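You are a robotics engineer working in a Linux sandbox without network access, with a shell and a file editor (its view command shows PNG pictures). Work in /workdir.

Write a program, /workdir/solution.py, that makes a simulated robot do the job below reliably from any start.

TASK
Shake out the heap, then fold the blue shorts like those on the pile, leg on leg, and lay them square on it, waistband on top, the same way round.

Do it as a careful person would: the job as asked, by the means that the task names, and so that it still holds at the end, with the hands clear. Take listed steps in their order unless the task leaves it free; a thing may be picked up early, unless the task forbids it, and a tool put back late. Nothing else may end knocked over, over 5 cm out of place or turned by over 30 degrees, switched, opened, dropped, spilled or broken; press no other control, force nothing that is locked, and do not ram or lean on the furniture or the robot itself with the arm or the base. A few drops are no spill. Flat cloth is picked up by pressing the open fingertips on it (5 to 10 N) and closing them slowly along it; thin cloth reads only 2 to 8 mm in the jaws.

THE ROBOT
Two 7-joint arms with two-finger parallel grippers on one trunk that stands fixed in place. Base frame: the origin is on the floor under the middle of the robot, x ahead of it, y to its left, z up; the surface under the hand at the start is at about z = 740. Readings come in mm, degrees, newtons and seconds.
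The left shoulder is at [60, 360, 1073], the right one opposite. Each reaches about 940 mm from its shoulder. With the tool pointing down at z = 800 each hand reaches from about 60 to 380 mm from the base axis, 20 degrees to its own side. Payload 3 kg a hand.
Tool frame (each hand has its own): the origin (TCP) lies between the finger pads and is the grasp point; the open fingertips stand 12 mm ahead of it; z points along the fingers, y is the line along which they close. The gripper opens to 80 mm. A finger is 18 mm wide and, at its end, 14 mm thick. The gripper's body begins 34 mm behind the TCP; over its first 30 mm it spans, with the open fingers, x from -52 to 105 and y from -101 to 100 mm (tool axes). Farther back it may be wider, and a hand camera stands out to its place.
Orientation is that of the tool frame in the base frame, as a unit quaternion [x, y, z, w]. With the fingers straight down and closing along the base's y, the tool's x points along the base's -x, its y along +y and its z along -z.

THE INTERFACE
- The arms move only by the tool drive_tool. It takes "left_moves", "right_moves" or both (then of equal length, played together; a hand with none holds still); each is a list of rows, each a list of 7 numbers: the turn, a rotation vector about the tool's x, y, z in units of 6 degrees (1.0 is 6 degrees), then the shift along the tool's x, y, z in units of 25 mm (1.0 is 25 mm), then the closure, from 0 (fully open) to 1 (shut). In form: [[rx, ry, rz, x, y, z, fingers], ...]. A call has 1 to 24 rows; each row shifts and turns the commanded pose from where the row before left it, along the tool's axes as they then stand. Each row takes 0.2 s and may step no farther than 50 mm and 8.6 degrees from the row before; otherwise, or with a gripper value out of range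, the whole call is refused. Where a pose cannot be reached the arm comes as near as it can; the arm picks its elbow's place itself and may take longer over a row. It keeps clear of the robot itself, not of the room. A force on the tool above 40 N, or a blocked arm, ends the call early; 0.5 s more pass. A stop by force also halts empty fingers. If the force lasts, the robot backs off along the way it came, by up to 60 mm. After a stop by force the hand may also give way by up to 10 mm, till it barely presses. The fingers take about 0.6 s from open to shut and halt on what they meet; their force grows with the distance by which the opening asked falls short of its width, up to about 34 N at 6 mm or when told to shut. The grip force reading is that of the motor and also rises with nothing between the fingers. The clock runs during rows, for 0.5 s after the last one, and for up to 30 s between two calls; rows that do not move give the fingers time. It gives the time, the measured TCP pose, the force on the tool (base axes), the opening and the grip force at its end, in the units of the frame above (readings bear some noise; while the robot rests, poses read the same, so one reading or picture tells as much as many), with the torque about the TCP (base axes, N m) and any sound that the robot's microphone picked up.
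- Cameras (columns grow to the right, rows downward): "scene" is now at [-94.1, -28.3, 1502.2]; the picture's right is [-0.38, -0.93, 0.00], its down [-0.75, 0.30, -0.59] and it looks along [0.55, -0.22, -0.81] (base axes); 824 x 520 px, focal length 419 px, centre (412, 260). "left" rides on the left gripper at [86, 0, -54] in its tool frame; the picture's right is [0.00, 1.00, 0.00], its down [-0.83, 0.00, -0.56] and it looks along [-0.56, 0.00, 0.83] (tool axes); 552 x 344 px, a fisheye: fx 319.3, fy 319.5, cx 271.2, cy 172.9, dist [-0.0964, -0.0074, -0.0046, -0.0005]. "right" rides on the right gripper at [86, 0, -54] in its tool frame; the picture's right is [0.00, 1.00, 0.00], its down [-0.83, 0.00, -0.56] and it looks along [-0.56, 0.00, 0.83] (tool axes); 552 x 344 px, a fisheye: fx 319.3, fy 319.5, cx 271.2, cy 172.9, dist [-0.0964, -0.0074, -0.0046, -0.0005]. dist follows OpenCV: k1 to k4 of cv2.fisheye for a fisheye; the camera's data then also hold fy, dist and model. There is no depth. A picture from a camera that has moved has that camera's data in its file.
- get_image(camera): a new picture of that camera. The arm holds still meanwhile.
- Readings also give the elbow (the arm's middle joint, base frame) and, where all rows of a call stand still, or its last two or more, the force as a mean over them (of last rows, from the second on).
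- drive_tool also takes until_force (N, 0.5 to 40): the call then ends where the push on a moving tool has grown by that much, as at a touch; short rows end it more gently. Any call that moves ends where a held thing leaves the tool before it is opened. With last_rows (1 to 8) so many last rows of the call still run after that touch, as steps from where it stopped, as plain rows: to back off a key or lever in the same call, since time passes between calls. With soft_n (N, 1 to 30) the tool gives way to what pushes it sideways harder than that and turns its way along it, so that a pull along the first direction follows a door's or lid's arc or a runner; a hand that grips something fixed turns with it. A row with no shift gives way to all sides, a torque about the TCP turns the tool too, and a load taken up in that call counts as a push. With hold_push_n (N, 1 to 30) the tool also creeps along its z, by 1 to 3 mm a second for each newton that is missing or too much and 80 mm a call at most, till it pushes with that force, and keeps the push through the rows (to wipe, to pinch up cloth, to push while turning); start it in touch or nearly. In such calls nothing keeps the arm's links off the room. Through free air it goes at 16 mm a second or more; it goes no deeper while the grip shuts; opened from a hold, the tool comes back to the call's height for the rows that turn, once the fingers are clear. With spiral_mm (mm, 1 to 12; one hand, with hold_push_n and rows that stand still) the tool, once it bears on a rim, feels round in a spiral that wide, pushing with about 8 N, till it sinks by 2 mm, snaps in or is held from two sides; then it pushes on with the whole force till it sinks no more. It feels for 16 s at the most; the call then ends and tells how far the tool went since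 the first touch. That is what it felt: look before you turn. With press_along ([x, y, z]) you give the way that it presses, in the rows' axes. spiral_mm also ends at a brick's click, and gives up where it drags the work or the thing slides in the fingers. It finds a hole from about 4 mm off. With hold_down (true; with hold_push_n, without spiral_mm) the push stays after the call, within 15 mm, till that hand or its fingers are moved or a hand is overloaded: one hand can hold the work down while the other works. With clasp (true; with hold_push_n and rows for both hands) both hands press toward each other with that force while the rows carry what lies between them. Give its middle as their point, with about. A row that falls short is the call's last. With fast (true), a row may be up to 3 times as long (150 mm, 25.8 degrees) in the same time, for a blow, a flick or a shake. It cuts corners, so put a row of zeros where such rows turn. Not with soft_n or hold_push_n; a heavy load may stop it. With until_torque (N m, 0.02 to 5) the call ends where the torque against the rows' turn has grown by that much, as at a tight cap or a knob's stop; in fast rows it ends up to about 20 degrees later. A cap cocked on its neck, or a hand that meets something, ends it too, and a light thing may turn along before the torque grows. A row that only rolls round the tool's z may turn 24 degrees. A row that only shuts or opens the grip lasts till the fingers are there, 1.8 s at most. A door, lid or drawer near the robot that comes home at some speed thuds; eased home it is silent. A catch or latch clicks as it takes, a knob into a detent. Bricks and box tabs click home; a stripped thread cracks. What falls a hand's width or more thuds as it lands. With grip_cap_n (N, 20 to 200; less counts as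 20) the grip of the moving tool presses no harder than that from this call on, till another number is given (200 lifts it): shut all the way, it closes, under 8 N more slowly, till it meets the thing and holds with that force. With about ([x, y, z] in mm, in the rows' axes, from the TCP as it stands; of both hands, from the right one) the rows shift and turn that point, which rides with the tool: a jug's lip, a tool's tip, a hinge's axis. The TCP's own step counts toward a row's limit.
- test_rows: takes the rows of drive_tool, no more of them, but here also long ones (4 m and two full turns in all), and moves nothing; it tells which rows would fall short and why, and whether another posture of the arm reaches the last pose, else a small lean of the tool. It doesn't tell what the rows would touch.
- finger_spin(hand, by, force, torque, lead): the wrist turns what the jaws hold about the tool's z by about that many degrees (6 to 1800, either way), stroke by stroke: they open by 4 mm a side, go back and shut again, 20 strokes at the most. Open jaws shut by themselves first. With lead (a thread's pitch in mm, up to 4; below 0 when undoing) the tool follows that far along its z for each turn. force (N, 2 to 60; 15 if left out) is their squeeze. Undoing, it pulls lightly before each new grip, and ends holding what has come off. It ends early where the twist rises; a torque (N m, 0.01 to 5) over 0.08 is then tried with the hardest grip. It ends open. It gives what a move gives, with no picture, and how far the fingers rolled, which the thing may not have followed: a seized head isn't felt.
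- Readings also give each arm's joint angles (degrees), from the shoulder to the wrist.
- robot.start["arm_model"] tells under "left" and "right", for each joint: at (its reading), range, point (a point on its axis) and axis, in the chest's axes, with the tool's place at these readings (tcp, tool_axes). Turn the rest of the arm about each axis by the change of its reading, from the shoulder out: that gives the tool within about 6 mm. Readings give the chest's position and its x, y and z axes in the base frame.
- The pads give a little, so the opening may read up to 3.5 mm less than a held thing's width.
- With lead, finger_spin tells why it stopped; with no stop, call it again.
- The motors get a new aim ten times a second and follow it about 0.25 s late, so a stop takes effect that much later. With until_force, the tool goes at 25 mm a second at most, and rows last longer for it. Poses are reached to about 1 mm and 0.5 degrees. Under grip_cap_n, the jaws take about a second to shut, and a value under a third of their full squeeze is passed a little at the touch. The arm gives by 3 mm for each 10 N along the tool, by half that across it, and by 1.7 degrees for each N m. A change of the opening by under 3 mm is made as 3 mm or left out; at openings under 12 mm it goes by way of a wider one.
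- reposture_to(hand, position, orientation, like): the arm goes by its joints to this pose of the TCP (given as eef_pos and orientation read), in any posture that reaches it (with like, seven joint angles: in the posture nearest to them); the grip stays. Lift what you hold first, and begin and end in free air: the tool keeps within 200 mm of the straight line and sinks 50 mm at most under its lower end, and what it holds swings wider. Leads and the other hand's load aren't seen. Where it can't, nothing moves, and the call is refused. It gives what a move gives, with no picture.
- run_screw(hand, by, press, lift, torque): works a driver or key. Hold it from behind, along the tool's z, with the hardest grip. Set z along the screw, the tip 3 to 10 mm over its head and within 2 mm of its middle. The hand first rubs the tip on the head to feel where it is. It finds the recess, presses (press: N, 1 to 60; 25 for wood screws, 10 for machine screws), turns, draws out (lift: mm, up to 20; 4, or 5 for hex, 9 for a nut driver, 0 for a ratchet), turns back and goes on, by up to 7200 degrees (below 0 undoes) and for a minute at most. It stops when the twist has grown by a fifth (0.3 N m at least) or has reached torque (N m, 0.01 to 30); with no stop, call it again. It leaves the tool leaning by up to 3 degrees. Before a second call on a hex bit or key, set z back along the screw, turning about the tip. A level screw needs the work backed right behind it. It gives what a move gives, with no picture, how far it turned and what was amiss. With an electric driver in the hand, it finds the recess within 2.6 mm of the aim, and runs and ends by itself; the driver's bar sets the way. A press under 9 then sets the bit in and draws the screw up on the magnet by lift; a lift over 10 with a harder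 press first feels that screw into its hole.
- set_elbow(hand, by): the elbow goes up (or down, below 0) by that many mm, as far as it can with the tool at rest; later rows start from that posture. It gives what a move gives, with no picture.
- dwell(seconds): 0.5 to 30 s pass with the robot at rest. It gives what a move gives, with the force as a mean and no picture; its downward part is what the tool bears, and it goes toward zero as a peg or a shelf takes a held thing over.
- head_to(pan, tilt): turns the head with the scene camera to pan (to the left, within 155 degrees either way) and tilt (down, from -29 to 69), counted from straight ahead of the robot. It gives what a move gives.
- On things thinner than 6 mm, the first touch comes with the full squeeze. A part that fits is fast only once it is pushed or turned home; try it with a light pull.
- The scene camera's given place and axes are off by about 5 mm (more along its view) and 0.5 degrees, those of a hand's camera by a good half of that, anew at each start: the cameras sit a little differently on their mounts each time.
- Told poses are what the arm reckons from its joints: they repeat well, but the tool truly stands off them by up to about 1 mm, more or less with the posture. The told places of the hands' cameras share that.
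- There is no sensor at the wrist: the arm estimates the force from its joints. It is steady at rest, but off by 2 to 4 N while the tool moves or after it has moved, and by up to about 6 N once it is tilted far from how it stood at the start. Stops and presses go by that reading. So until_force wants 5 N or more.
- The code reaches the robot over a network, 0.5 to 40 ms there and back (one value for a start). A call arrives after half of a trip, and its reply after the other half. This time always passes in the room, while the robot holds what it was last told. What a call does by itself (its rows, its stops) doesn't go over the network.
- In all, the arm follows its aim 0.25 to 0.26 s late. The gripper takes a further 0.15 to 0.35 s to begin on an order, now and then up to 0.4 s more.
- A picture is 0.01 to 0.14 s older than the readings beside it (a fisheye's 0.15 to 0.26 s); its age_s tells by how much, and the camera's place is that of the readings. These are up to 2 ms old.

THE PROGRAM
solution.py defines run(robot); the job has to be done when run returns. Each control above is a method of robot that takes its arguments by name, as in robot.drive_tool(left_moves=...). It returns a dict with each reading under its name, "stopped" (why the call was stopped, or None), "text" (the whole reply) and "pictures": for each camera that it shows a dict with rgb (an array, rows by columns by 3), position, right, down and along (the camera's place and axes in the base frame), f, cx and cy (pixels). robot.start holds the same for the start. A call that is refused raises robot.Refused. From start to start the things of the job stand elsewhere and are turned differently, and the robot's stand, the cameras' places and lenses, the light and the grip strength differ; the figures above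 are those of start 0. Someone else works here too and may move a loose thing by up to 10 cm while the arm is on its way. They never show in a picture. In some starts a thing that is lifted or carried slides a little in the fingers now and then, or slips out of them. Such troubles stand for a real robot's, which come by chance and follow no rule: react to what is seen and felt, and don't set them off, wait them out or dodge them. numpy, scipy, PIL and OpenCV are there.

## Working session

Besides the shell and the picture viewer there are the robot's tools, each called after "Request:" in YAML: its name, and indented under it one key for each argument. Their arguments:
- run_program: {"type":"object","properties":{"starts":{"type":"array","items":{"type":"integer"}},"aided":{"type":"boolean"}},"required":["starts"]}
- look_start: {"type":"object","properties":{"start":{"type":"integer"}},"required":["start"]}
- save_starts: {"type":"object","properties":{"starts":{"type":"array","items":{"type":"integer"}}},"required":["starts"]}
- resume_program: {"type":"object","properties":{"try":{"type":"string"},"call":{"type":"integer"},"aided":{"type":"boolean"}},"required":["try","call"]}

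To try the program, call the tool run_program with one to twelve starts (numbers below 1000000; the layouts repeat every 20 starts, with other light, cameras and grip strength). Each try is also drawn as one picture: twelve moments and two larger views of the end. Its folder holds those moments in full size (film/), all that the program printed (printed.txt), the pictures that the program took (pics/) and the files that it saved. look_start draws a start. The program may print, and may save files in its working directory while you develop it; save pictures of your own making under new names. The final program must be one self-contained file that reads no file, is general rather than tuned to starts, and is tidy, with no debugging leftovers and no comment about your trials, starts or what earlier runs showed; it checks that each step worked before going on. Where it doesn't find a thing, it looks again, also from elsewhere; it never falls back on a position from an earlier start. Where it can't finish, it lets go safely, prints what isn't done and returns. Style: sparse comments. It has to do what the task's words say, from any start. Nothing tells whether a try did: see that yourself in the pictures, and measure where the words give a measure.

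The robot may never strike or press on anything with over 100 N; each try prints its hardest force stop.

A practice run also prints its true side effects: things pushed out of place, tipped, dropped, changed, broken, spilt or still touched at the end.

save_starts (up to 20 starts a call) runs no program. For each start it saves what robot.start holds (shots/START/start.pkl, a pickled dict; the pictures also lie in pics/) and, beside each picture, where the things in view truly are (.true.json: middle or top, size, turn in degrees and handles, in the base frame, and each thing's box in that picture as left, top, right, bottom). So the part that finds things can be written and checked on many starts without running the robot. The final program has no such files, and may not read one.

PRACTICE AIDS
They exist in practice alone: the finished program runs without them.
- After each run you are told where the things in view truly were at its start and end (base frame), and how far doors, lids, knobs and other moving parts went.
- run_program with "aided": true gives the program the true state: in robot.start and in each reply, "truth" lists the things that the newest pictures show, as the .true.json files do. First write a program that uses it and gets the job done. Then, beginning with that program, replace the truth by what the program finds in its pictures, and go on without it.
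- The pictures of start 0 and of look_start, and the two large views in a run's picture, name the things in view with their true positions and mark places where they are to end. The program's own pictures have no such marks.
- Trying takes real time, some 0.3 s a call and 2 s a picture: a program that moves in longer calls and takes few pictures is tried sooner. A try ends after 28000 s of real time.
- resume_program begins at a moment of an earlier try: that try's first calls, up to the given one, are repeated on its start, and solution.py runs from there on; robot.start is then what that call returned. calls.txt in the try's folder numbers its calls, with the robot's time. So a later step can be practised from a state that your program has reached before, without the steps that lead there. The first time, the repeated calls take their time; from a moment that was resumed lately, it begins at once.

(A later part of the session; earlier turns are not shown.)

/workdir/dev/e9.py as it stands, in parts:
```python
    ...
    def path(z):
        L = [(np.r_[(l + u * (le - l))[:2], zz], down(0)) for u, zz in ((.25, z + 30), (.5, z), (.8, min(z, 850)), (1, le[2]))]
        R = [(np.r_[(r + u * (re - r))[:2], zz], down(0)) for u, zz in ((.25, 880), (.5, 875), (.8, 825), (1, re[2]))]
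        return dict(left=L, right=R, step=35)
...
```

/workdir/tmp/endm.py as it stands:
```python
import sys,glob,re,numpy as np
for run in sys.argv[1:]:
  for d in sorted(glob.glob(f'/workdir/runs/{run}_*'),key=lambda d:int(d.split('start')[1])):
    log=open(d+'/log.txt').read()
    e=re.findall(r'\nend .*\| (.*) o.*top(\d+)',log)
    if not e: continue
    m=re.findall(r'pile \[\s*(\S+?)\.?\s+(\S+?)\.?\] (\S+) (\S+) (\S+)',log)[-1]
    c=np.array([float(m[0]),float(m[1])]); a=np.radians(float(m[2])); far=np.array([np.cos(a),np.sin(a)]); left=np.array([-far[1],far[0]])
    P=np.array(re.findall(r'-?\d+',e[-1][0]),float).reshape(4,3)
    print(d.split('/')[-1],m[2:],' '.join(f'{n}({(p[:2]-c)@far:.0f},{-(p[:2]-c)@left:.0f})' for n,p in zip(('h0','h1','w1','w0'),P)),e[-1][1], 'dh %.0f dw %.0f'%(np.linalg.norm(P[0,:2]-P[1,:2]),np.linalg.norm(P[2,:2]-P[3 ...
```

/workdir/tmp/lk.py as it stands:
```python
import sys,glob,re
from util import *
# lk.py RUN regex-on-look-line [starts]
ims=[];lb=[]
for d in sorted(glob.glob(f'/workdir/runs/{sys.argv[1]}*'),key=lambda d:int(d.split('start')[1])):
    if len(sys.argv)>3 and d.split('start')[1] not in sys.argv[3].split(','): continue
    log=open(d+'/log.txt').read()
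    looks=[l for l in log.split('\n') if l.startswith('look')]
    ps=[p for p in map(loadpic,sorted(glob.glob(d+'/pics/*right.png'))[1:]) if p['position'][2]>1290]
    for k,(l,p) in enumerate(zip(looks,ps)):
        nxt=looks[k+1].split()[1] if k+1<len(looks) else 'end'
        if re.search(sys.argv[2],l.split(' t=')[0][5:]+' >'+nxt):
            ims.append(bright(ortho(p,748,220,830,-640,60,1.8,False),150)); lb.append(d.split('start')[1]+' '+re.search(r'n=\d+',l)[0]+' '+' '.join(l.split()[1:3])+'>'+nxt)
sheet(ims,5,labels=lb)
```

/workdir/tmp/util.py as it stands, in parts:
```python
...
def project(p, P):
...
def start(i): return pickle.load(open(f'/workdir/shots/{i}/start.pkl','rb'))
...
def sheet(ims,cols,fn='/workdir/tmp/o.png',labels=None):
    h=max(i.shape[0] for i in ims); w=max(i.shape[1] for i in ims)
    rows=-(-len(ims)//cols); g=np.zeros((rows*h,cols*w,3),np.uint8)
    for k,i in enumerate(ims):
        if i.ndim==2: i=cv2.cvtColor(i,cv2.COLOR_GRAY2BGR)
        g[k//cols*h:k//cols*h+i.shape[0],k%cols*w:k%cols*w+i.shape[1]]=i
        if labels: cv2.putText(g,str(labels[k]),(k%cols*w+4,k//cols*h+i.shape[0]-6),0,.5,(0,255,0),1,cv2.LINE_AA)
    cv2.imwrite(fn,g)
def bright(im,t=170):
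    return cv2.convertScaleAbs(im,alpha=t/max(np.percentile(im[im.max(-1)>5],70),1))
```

```bash
cd /workdir/runs/030_start105; sed -n 56,64p calls.txt | cut -c1-400; ls; cd ..; for d in 027_start41 027_start44; do echo $d; grep -B3 -A1 "passed its limit" $d/log.txt | cut -c1-230; done
```

```text
56 102.3 s get_image
57 103.8 s drive_tool
58 104.9 s drive_tool
59 106.2 s drive_tool
60 107.8 s drive_tool
61 108.4 s drive_tool
62 109.5 s drive_tool
63 111.1 s drive_tool
64 112.5 s drive_tool
calls.txt
film
film.png
log.txt
pics
printed.txt
solution.py
027_start41
look tips 149  t=156 n=85 L[390 230 1130] w79.6 F[1 2 2] R[320 -301 1250] w79.9 F[-0 -0 0] | [765 -590 750] [320 -115 753] [765 7 757] [499 -198 764] o0.6 top778
pinch t=165 n=93 L[322 -112 754] w53.3 F[-2 2 8] R[774 -570 754] w54.0 F[-0 -0 3] | [765 -590 749] [321 -115 751] [765 7 757] [500 -198 764] o0.6 top778
pinch t=166 n=94 L[322 -112 754] w53.3 F[-1 3 9] R[775 -570 754] w54.0 F[-6 2 8] | [764 -590 749] [321 -115 751] [765 7 757] [500 -198 764] o0.6 top778
   note t=167.6 ['stopped in row 1 (right hand): the force on the tool passed its limit at 40 N (the readings are from after the stop); the commanded pose is now the measured one']
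pinch t=168 n=95 L[323 -113 755] w42.5 F[1 1 1] R[776 -570 754] w46.8 F[0 -1 -0] | [764 -590 749] [317 -114 753] [765 7 757] [499 -198 764] o0.6 top778
027_start44
pinch t=145 n=75 L[804 -39 755] w0.0 F[-2 4 9] R[350 -345 757] w4.3 F[4 2 8] | [665 10 741] [756 -557 750] [349 -346 750] [451 -20 757] o0.67 top781 R=w1+7
pinch t=151 n=80 L[789 -45 755] w54.2 F[-4 0 7] R[349 -345 780] w4.3 F[2 1 -0] | [665 10 741] [754 -557 750] [348 -346 772] [448 -22 757] o0.66 top782 R=w1+8
pinch t=153 n=81 L[790 -44 755] w0.0 F[-3 2 9] R[349 -345 780] w4.3 F[2 1 0] | [665 10 741] [754 -557 750] [348 -346 772] [448 -22 757] o0.66 top782 R=w1+8
   note t=159.0 ['stopped in row 3 (left hand): the force on the tool passed its limit at 40 N (the readings are from after the stop); the commanded pose is now the measured one']
pinch t=159 n=86 L[778 -46 755] w54.2 F[0 0 2] R[349 -345 780] w4.3 F[2 1 -0] | [665 10 741] [754 -557 750] [348 -346 772] [448 -22 757] o0.66 top782 R=w1+8
pinch t=160 n=87 L[780 -47 755] w53.9 F[-5 2 6] R[349 -345 780] w4.3 F[2 1 -0] | [665 10 741] [754 -557 750] [348 -346 772] [448 -22 757] o0.66 top782 R=w1+8
   note t=161.4 ['stopped in row 2 (left hand): the force on the tool passed its limit at 40 N (the readings are from after the stop); the commanded pose is now the measured one']
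pinch t=161 n=88 L[779 -47 755] w30.4 F[0 2 1] R[349 -345 780] w4.3 F[2 1 -0] | [665 10 741] [754 -557 750] [348 -346 772] [448 -22 757] o0.66 top782 R=w1+8
   note t=163.3 ['stopped in row 2 (left hand): the force on the tool passed its limit at 40 N (the readings are from after the stop); the commanded pose is now the measured one']
pinch t=163 n=89 L[781 -48 755] w5.3 F[1 0 0] R[349 -345 780] w4.3 F[2 1 -0] | [665 10 741] [754 -557 750] [348 -346 772] [448 -22 757] o0.66 top782 L=h0+130 R=w1+8
   note t=164.3 ['stopped in row 1 (left hand): the force on the tool passed its limit at 40 N (the readings are from after the stop); the commanded pose is now the measured one']
pinch t=164 n=90 L[782 -48 755] w2.2 F[-0 -0 4] R[349 -345 780] w4.3 F[2 1 -0] | [667 10 741] [754 -557 750] [348 -346 772] [448 -22 757] o0.66 top783 L=h0+129 R=w1+8
```

```bash
cd /workdir/tmp; python3 - <<'E'
from util import *
d='/workdir/runs/030_start105/pics/'
names=['066_right','073_right','083_right','305_left','307_left','315_left']
ims=[bright(cv2.imread(d+n+'.png'),140) for n in names]
sheet(ims,3,labels=names)
import sys; sys.path.insert(0,'/workdir')
s=start(0)
am=s['arm_model']['right']
print(am.keys() if isinstance(am,dict) else am)
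print({k:(v if k!='joints' else [(j['at'],j['range']) for j in v]) for k,v in am.items()})
E
```

```text
dict_keys(['at', 'range', 'point', 'axis', 'slides', 'tcp', 'tool_axes'])
{'at': [-0.89, -29.63, 1.22, 150.84, 0.59, 58.85, -0.14], 'range': [[-164.0, 164.0], [-99.0, 99.0], [-164.0, 164.0], [6.0, 174.0], [-164.0, 164.0], [-33.0, 179.0], [-209.0, 119.0]], 'point': [[60.0, -360.0, 0.0], [60.0, -360.0, 0.0], [-96.2, -357.6, 274.7], [-24.5, -356.9, 315.5], [346.7, -357.2, 187.0], [346.7, -357.2, 187.0], [434.5, -357.6, 79.9]], 'axis': [[0.0, 0.0, 1.0], [0.0156, 0.9999, 0.0], [-0.4944, 0.0077, 0.8692], [-0.003, 0.9999, -0.0106], [0.8553, -0.0029, -0.5181], [0.0023, 1.0, -0.0018], [-0.0011, -0.0018, -1.0]], 'slides': [False, False, False, False, False, False, False], 'tcp': [434.4, -357.8, -20.1], 'tool_axes': [[-1.0, -0.0001, 0.0011], [-0.0001, 1.0, -0.0018], [-0.0011, -0.0018, -1.0]]}
```

View /workdir/tmp/o.png

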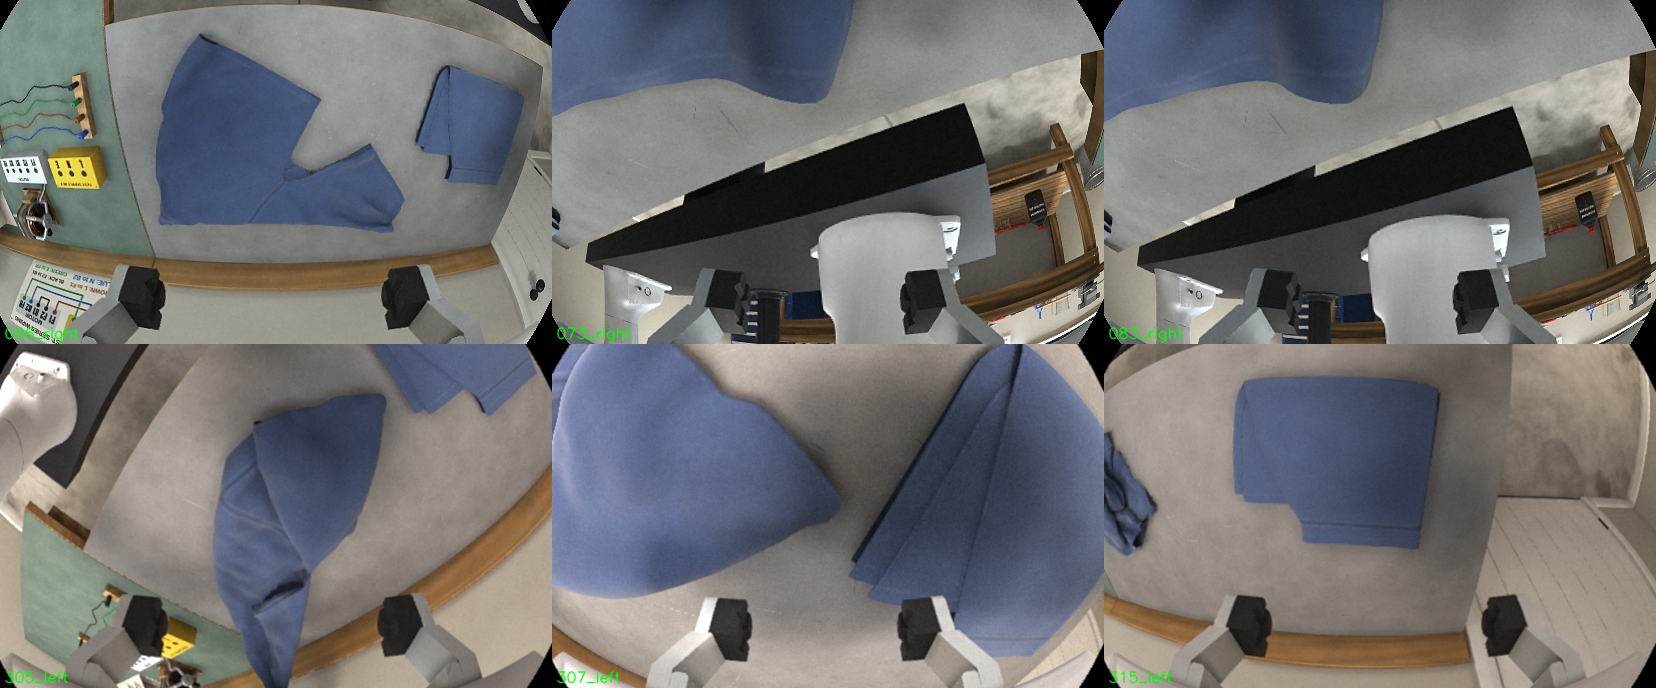

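```bash
cd /workdir/tmp; cat > tilt.py <<'E'
import sys,glob,re,numpy as np
from util import start
from scipy.spatial.transform import Rotation as R
am=start(0)['arm_model']
def fk(h,q):
    m=am[h]; A=np.array(m['tool_axes']).T; p=np.array(m['tcp'],float)
    for i in range(6,-1,-1):
        r=R.from_rotvec(np.array(m['axis'][i])*np.radians(q[i]-m['at'][i])).as_matrix()
        c=np.array(m['point'][i]); p=c+r@(p-c); A=r@A
    return p,A
rows=[]
for run in sys.argv[1:]:
  for d in sorted(glob.glob(f'/workdir/runs/{run}_*')):
    L=open(d+'/log.txt').read().split('\n')
    for i,l in enumerate(L):
        if l.startswith('J pinch'):
            j=i+1; stops={'left':0,'right':0}; pin=False
            while j<len(L) and not L[j].startswith('J '):
                for h in stops: stops[h]+=f'({h} hand): the force on the tool passed' in L[j]
                pin|=L[j].startswith('pinch'); j+=1
            if not pin: continue
            for h,(pos,q) in zip(('left','right'),re.findall(r'[LR]\[(.*?)\] q\[(.*?)\]',l)):
                pos=np.array(pos.split(),float); q=np.array(q.split(),float)
                if pos[2]>770: continue
                p,A=fk(h,q)
                lean=np.degrees(np.arcsin(-A[2,0])); roll=np.degrees(np.arcsin(A[2,1]))
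                rows.append((lean,roll,stops[h],d.split('/')[-1],h,pos,q))
rows.sort(key=lambda r:-r[0])
print(len(rows))
for r in rows:
    if abs(r[0])>9 or r[2]: print('%.0f %.0f stops %d'%r[:3],r[3],r[4],r[5],r[6])
E
python3 tilt.py 027 030
```

```text
182
27 2 stops 0 030_start101 right [ 275. -426.  759.] [   9.   13.  -23.  166.   24.   31. -184.]
27 1 stops 0 030_start101 right [ 276. -431.  760.] [  10.   14.  -24.  165.   25.   31. -186.]
26 1 stops 0 030_start101 right [ 277. -436.  759.] [  10.   14.  -26.  166.   27.   30. -188.]
24 3 stops 0 030_start115 right [ 286. -441.  760.] [  -0.   13.  -18.  165.   34.   29. -177.]
24 1 stops 0 030_start119 right [ 279. -454.  759.] [  20.   16.  -37.  164.   40.   32. -191.]
23 1 stops 4 030_start105 right [ 290. -417.  759.] [  37.   18.  -42.  164.   41.   32. -196.]
23 1 stops 0 030_start112 right [ 301. -409.  759.] [  29.   16.  -35.  164.   44.   31. -188.]
22 4 stops 0 030_start105 right [ 302. -462.  760.] [  19.   18.  -38.  162.   59.   34. -176.]
21 0 stops 0 030_start118 right [ 325. -407.  759.] [  25.   16.  -31.  162.   57.   30. -182.]
21 0 stops 2 030_start105 right [ 306. -412.  759.] [  36.   18.  -40.  163.   45.   30. -197.]
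21 1 stops 0 030_start113 right [ 321. -400.  759.] [  29.   17.  -33.  162.   55.   30. -183.]
20 1 stops 0 030_start105 right [ 314. -409.  759.] [  36.   18.  -39.  163.   44.   29. -195.]
17 -0 stops 0 030_start101 right [ 288. -505.  759.] [  65.  -38. -119.  160.  -67.   41. -130.]
16 4 stops 0 030_start116 right [ 316. -472.  760.] [  24.   19.  -40.  161.   64.   29. -171.]
15 4 stops 0 030_start103 right [ 336. -429.  760.] [  21.   16.  -29.  161.   61.   25. -164.]
15 5 stops 0 030_start101 right [ 310. -477.  760.] [  18.   17.  -35.  162.   57.   26. -170.]
14 -0 stops 0 030_start101 right [ 275. -527.  760.] [  54.  -43. -116.  160.  -73.   44. -124.]
14 4 stops 0 030_start101 right [ 334. -453.  760.] [  84.  -32. -128.  162.  -59.   21.  -76.]
14 5 stops 0 030_start101 right [ 348. -413.  760.] [ 104.  -25. -136.  164.  -43.   13.  -82.]
14 0 stops 0 030_start101 right [ 276. -533.  759.] [  84.  -21. -138.  163.  -49.   22. -142.]
13 3 stops 0 030_start103 right [ 330. -474.  758.] [  18.   18.  -32.  161.   66.   23. -170.]
11 0 stops 0 030_start112 right [ 767. -547.  760.] [-15.  54.  -1.  87.  14.  30. -43.]
11 0 stops 0 030_start112 right [ 788. -558.  759.] [-14.  58.  -2.  80.  14.  33. -42.]
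11 6 stops 0 030_start101 right [ 323. -467.  760.] [  14.   16.  -28.  163.   53.   20. -161.]
10 0 stops 0 030_start105 left [754. -17. 762.] [ 23.  65.   7.  65.  -5.  41. -16.]
```

```bash
cd /workdir/tmp; cat > ends3.py <<'E'
import sys,glob,re
from util import *
ims=[];lb=[]
for pat in sys.argv[1:]:
  for d in sorted(glob.glob(f'/workdir/runs/{pat}*'),key=lambda d:(d.split('_')[0],int(d.split('start')[1]))):
    log=open(d+'/log.txt').read()
    fs=[f for f in sorted(glob.glob(d+'/pics/*left.png'))]
    ps=[p for p in map(loadpic,fs) if p['position'][2]>1190 and p['along'][2]<-.97]
    ps=[p for k,p in enumerate(ps) if k+1==len(ps) or np.abs(p['rgb'].astype(int)-ps[k+1]['rgb']).mean()>0] 
    ends=re.findall(r'\nend (.*?) t=',log)
    if len(ps)==2*len(ends): ps=ps[1::2]
    m=re.findall(r'pile \[\s*(\S+?)\.?\s+(\S+?)\.?\] (\S+) (\S+) (\S+)',log)[-1]
    for e,p in zip(ends,ps):
      if 'REJ' not in e: continue
      c=np.array([float(m[0]),float(m[1])]); a=np.radians(float(m[2])); far=np.array([np.cos(a),np.sin(a)]); left=np.array([-far[1],far[0]])
      S=.8; A,B=np.meshgrid(np.arange(320,-45,-S),np.arange(-50,350,S),indexing='ij')
      uv=project(p,np.dstack([c+A[...,None]*far-B[...,None]*left,np.full(A.shape,786)])).astype(np.float32)
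      im=cv2.remap(np.ascontiguousarray(p['rgb'][:,:,::-1]),uv[...,0],uv[...,1],cv2.INTER_CUBIC)
      im=cv2.convertScaleAbs(im,alpha=165/np.median(im[100:250,100:250,0]))
      P=lambda a,b:(int((b+50)/S),int((320-a)/S))
      cv2.rectangle(im,P(-3,-2),P(275,315),(0,0,255),1)
      cv2.line(im,P(0,290),P(200,290),(0,255,255),1)
      ims.append(im); lb.append(d.split('/')[-1]+' '+e)
sheet(ims,3,labels=lb)
E
python3 ends3.py 030; cp o.png o2.png; python3 lk.py 030 'waist|legs' 101,119
```

```text
(no output)
```

View /workdir/tmp/o2.png

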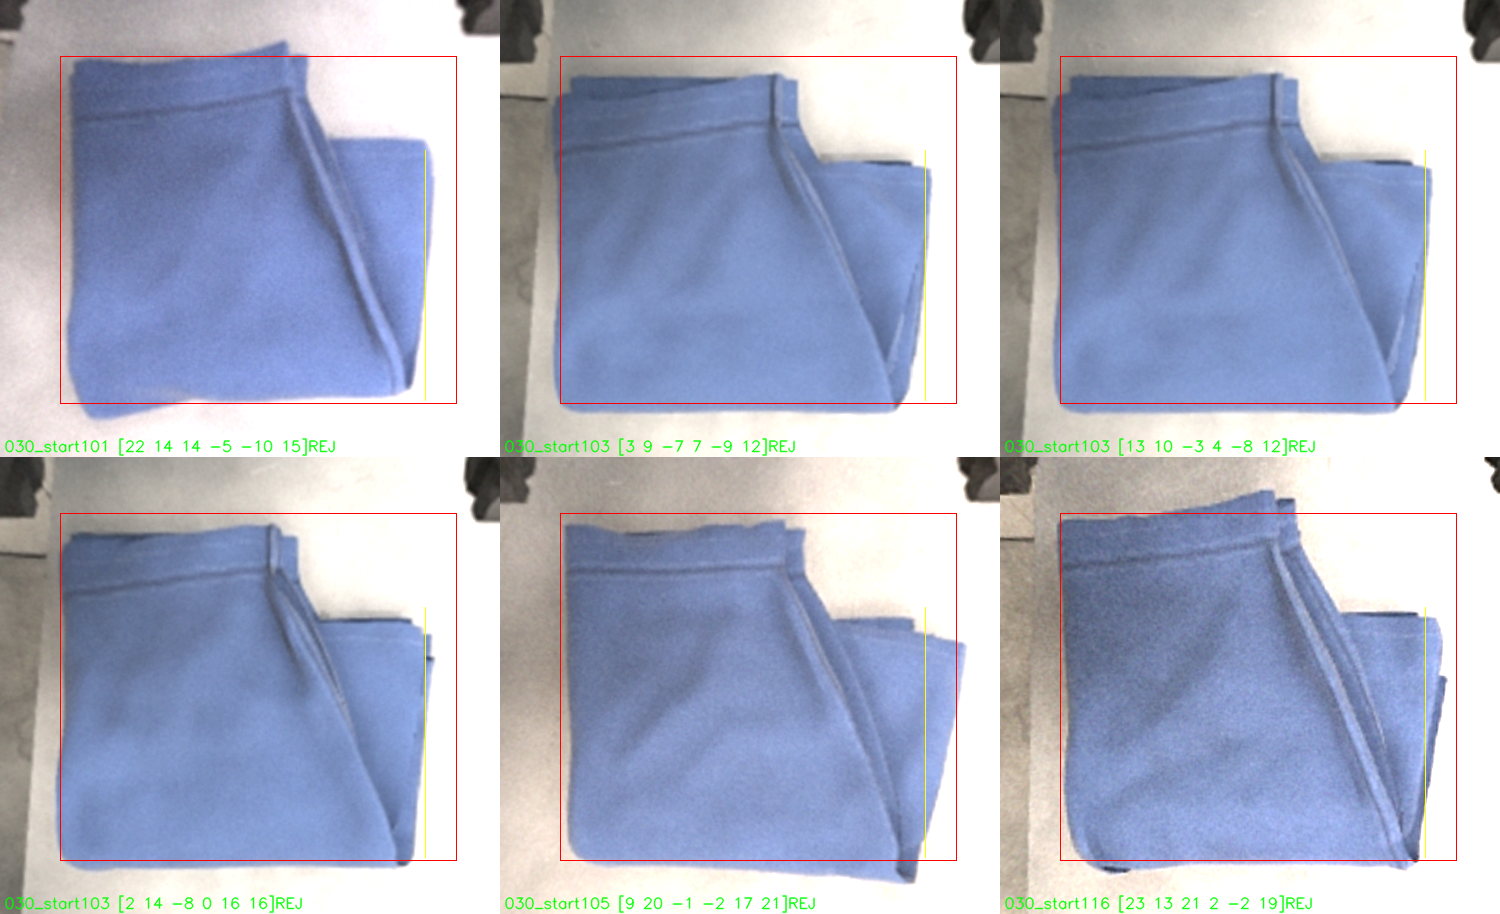

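View /workdir/tmp/o.png

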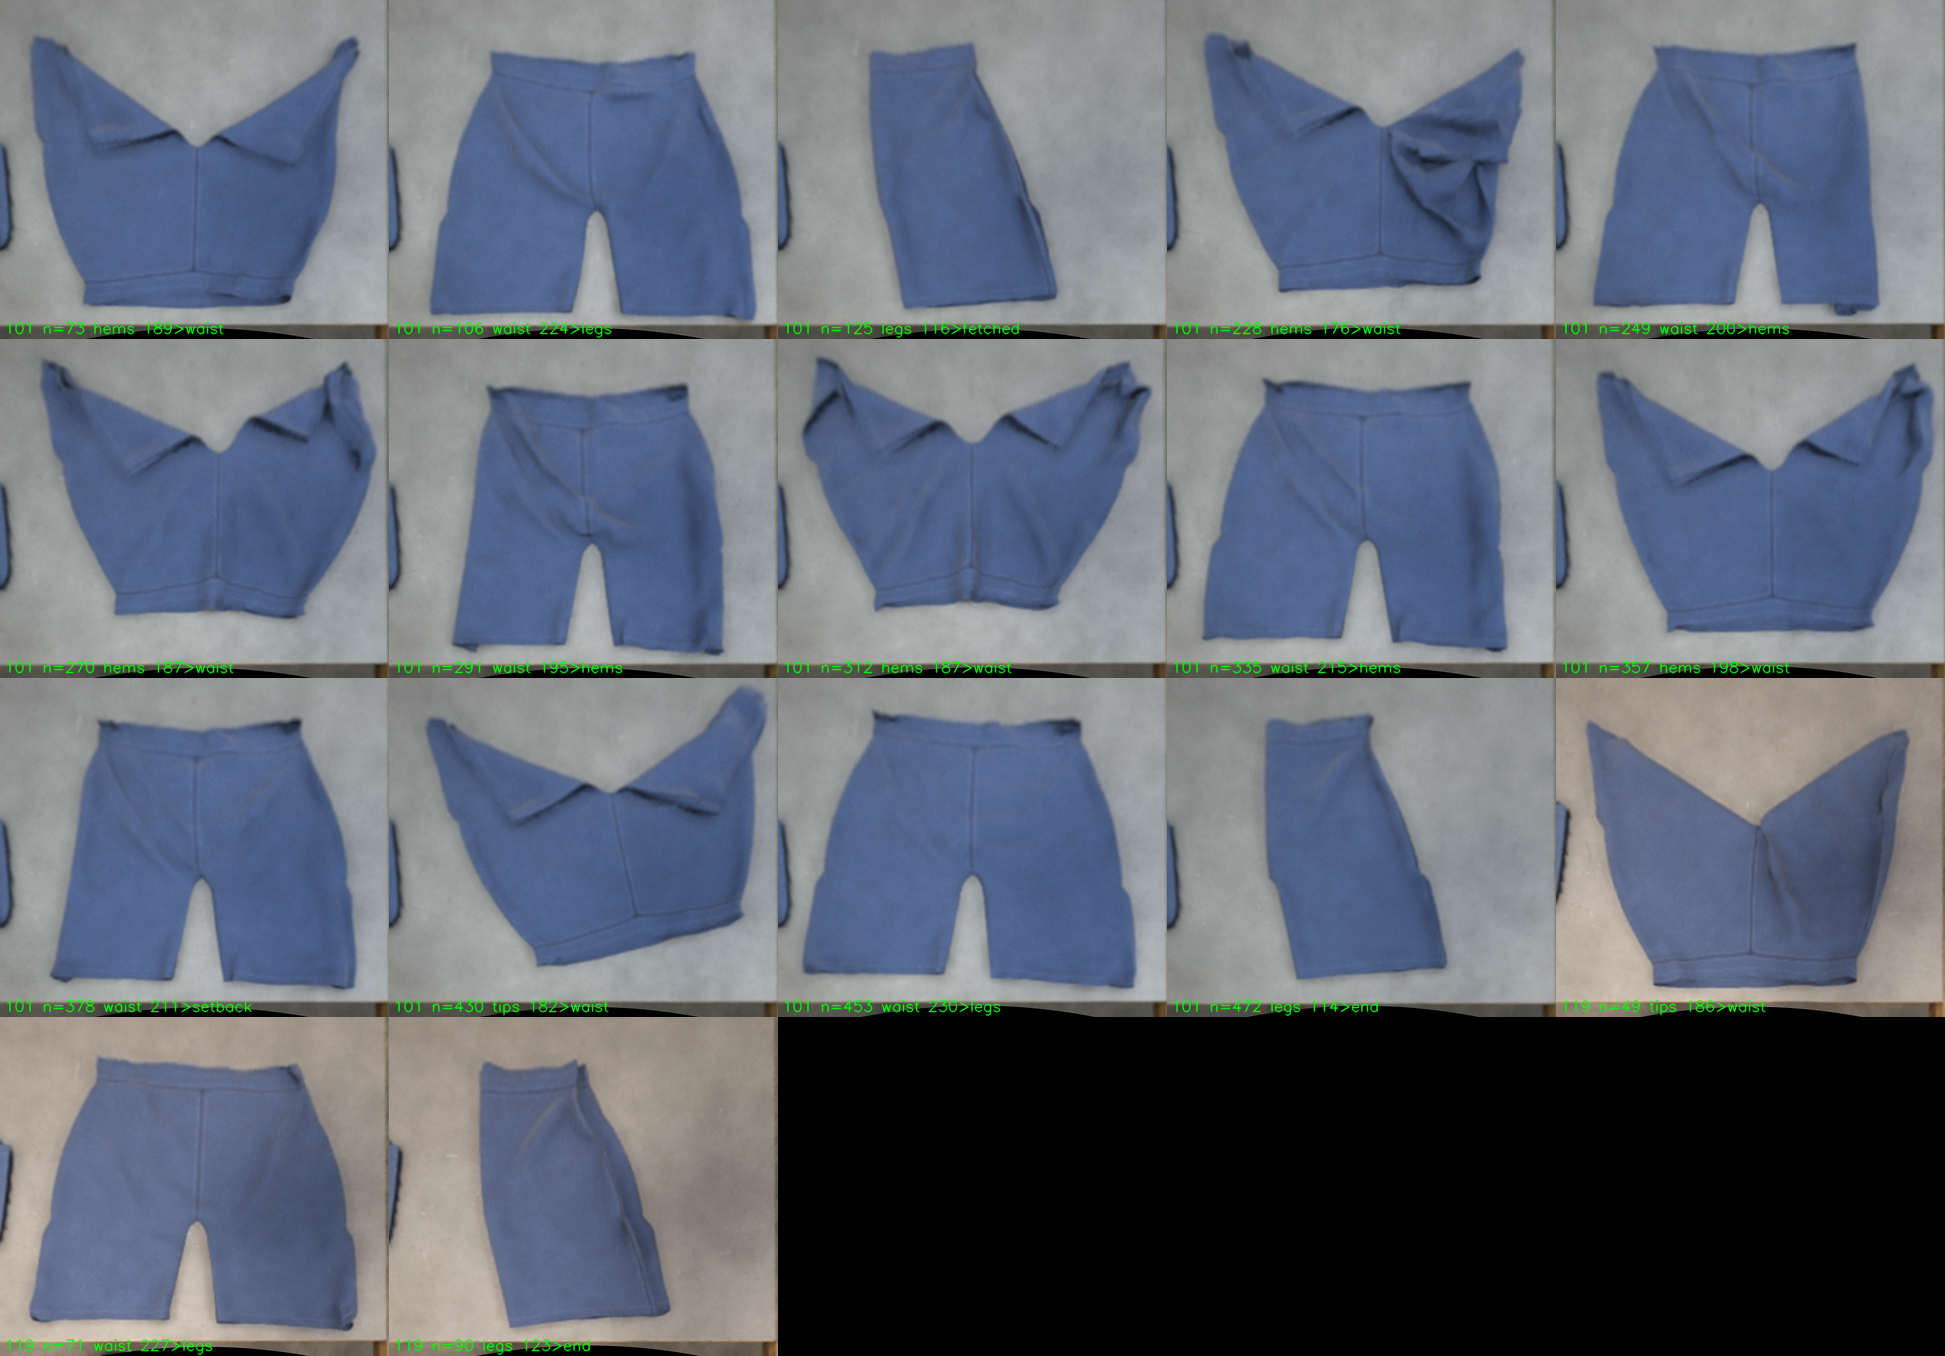

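```bash
cd /workdir/tmp; for r in 024 025 026 027 030; do python3 brief.py $r 2>/dev/null | awk '/^0/{name=$1; printf "\n%s:", name} /^  #/{printf " %s", $2; if($2=="waist"||$2=="legs") printf "(%s)",$3}'; done; echo; for r in 026 027 030; do python3 brief.py $r | grep -E " legs " | sed 's/ p[0-9].*END/ END/' ; done; python3 endm.py 027
```

```text
024_start18:
025_start18:
026_start20: heap tips waist(226) legs(123) fetched
026_start21: heap tips waist(229) legs(120) fetched
026_start22: heap tips waist(219) legs(116) fetched
026_start23: heap tips waist(220) legs(122) fetched
026_start25: heap tips waist(224) legs(117) fetched
026_start26: heap tips hems tips waist(229) legs(123) fetched
026_start28: heap tips hems tips hems
026_start30: heap tips waist(224) legs(119) fetched
026_start33: heap tips waist(222) legs(121) fetched
026_start34: heap tips hems tips waist(209)
026_start35: heap tips waist(91) tips waist(228) legs(123) fetched
026_start38: heap tips waist(226) legs(121) fetched
027_start40: heap tips waist(210) legs(107) tips waist(195) hems waist(211) hems waist(214) legs(110)
027_start41: heap tips setback tips hems waist(228) legs(118)
027_start42: heap tips hems waist(224) legs(114)
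027_start43: heap tips waist(222) hems waist(228) legs(114) fetched tips hems waist(221) legs(113)
027_start44: heap tips hems tips setback tips waist(226) legs(119)
027_start45: heap tips waist(223) legs(117)
027_start46: heap tips hems waist(226) legs(115) setback heap heap heap tips hems tips waist(224) legs(117)
027_start47: heap tips hems waist(232) legs(122)
027_start48: heap tips hems waist(202) hems waist(224) legs(116)
027_start49: heap tips hems waist(221) legs(115) fetched setback tips setback tips setback tips
027_start50: heap tips waist(226) legs(115)
027_start51: heap tips hems waist(223) hems waist(227) hems waist(229) legs(115)
030_start100: heap tips waist(222) legs(117)
030_start101: heap tips hems waist(224) legs(116) fetched tips hems waist(200) hems waist(195) hems waist(215) hems waist(211) setback tips waist(230) legs(114)
030_start103: heap tips waist(230) legs(119) fetched tips waist(231) legs(116) fetched tips setback tips waist(234) legs(119)
030_start105: heap tips setback tips waist(227) legs(117) fetched setback tips waist(229) legs(119)
030_start112: heap tips hems setback tips waist(224) legs(117)
030_start113: heap tips waist(226) legs(117)
030_start114: heap tips waist(231) legs(117)
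030_start115: heap tips hems waist(219) legs(116)
030_start116: heap tips waist(226) legs(115) fetched tips waist(227) legs(114)
030_start117: heap tips setback heap tips waist(231) legs(118)
030_start118: heap tips waist(229) legs(117)
030_start119: heap tips waist(227) legs(123)
  #90 legs 123 [473 123 187 243 272 312 2].5 END#112 [-4 2 1 19 ] top812 p6.6 fetch#120(6.6) 
  #92 legs 120 [462 120 198 247 272 313 3].5 END#114 [ 8 12 2 21 ] top805 p3.7 fetch#122(3.7) 
  #90 legs 116 [464 116 189 238 265 301 3].48 END#111 [ 9 19 8 -6 ] top808 p4.6 fetch#119(4.6) 
  #90 legs 122 [464 122 190 248 280 310 2].5 END#112 [ 1 19 7 12 ] top808 p8.4 fetch#120(8.4) 
  #90 legs 117 [462 117 182 247 278 304 2].48 END#111 [ 8 23 -3 7 ] top804 p4.8 fetch#119(4.8) 
  #160 legs 123 [466 123 190 250 284 330 2].51 END#182 [-3 30 14 4 ] top811 p8.8 fetch#191(8.8) 
  #91 legs 119 [470 119 183 237 266 300 2].48 END#113 [ 3 13 0 1 ] top813 p5.5 fetch#121(5.5) 
  #92 legs 121 [468 121 186 242 272 316 2].49 END#114 [ 2 6 6 12 ] top805 p4.6 fetch#122(4.6) 
  #158 legs 123 [474 123 200 247 278 322 3].5 END#180 [ 7 4 -3 6 ] top805 p9.3 fetch#188(9.3) 
  #91 legs 121 [464 121 196 246 272 315 5].49 END#112 [ 5 18 2 16 ] top805 p4.3 fetch#120(4.3) 
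  #97 legs 107 [452 107 185 223 247 281 11].45 p7.2 t335 p3.8 t536 p3.8 p3.6/3.8 s537 L=h1+59 R=h0+19 
  #280 legs 110 [456 110 185 225 256 304 3].46 END#304 [30 18 16 -5 -6 17]REJ top810
  #155 legs 118 [464 118 193 239 268 308 3].48 END#178 [12 9 5 -4 6 14] top807
  #114 legs 114 [457 114 192 235 263 302 4].47 END#138 [20 8 15 -7 12 14] top813
  #134 legs 114 [467 114 184 236 263 309 2].47 END#157 [-3 10 -10 7 -9 12]REJ top808 p4.4 fetch#163(4.4) 
  #279 legs 113 [460 113 182 229 263 315 2].47 END#301 [12 12 -2 7 -8 15] top808
  #241 legs 119 [467 119 195 242 271 315 1].48 END#263 [23 3 15 -8 14 18] top806
  #90 legs 117 [463 117 186 247 272 298 5].47 END#113 [10 11 9 7 -9 13] top809
  #113 legs 115 [464 115 189 235 258 294 4].47 p16.1 p8.4/6.7>8.0/3.6 laid#128(6.3/3.8) !130 the right hand fell short goal [369 48 805] 
  #375 legs 117 [465 117 185 237 266 308 4].47 END#398 [25 3 10 -4 14 16] top811
  #128 legs 122 [464 122 194 248 278 320 2].5 END#151 [9 7 -0 1 8 12] top807
  #154 legs 116 [460 116 185 241 272 306 2].48 END#177 [11 13 9 2 2 15] top809
  #111 legs 115 [461 115 193 237 258 296 6].47 END#134 [3 12 5 -6 9 40]REJ top814 p6.2 fetch#140(6.2) 
  #93 legs 115 [470 115 194 230 258 296 6].48 END#116 [29 10 12 -1 -9 12] top808
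  #201 legs 115 [468 115 185 233 264 316 2].47 END#224 [15 18 13 1 16 25]REJ top800
  #91 legs 117 [464 117 190 241 270 312 4] END#113 [25 4 9 2 17 19]
  #125 legs 116 [463 116 196 235 265 300 6] END#147 [22 14 14 -5 -10 15]REJ p4.0 fetch#153(4.0) 
  #472 legs 114 [462 114 187 237 269 314 3] END#494 [23 3 17 4 1 16]
  #89 legs 119 [472 119 192 240 264 308 2] END#111 [3 9 -7 7 -9 12]REJ p8.6 fetch#117(8.6) 
  #212 legs 116 [466 116 192 238 266 314 2] END#234 [13 10 -3 4 -8 12]REJ p8.4 fetch#240(8.4) 
  #427 legs 119 [475 119 185 236 265 311 3] END#450 [2 14 -8 0 16 16]REJ
  #173 legs 117 [460 117 192 242 268 313 3] END#195 [9 20 -1 -2 17 21]REJ p6.7 fetch#201(6.7) 
  #359 legs 119 [464 119 191 244 273 313 2] END#381 [15 4 6 -9 19 20]
  #179 legs 117 [466 117 185 238 267 312 7] END#202 [21 11 17 -1 -4 16]
  #90 legs 117 [464 117 186 240 270 316 2] END#112 [24 10 16 -5 16 20]
  #108 legs 117 [464 117 192 240 263 305 3] END#130 [13 15 3 3 6 18]
  #112 legs 116 [464 116 187 238 269 309 3] END#134 [21 7 8 4 4 10]
  #89 legs 115 [454 115 193 239 267 312 7] END#112 [23 13 21 2 -2 19]REJ p7.4 fetch#118(7.4) 
  #238 legs 114 [458 114 200 234 267 311 4] END#260 [17 13 12 -7 9 17]
  #142 legs 118 [473 118 186 240 271 317 4] END#166 [20 -0 9 6 -1 12]
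  #92 legs 117 [470 117 195 236 264 309 2] END#115 [15 11 -1 2 6 12]
  #90 legs 123 [462 123 195 260 289 332 5] END#114 [26 -3 11 6 11 13]
027_start40 ('0.7', '275', '310') h0(186,301) h1(107,287) w1(282,182) w0(274,175) 810 dh 80 dw 11
027_start41 ('10.0', '271', '307') h0(201,312) h1(169,303) w1(277,184) w0(276,193) 807 dh 33 dw 9
027_start42 ('12.3', '271', '306') h0(184,308) h1(148,298) w1(283,181) w0(271,191) 813 dh 37 dw 15
027_start43 ('3.5', '270', '305') h0(158,273) h1(177,290) w1(270,194) w0(255,175) 808 dh 26 dw 24
027_start44 ('10.3', '273', '308') h0(189,300) h1(160,322) w1(281,190) w0(272,187) 806 dh 37 dw 10
027_start45 ('-3.8', '272', '308') h0(193,281) h1(174,271) w1(275,172) w0(273,182) 809 dh 21 dw 10
027_start46 ('-10.0', '269', '307') h0(163,307) h1(148,294) w1(279,161) w0(268,173) 811 dh 20 dw 16
027_start47 ('-8.8', '271', '305') h0(166,295) h1(185,300) w1(275,200) w0(271,164) 807 dh 20 dw 36
027_start48 ('-2.3', '269', '305') h0(179,306) h1(162,299) w1(278,177) w0(272,181) 809 dh 19 dw 7
027_start49 ('8.7', '269', '305') h0(195,311) h1(167,298) w1(268,194) w0(255,234) 814 dh 31 dw 43
027_start50 ('-4.0', '272', '308') h0(161,291) h1(196,285) w1(273,188) w0(279,175) 808 dh 36 dw 15
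027_start51 ('5.0', '276', '309') h0(131,330) h1(148,298) w1(279,187) w0(282,166) 800 dh 36 dw 21
```

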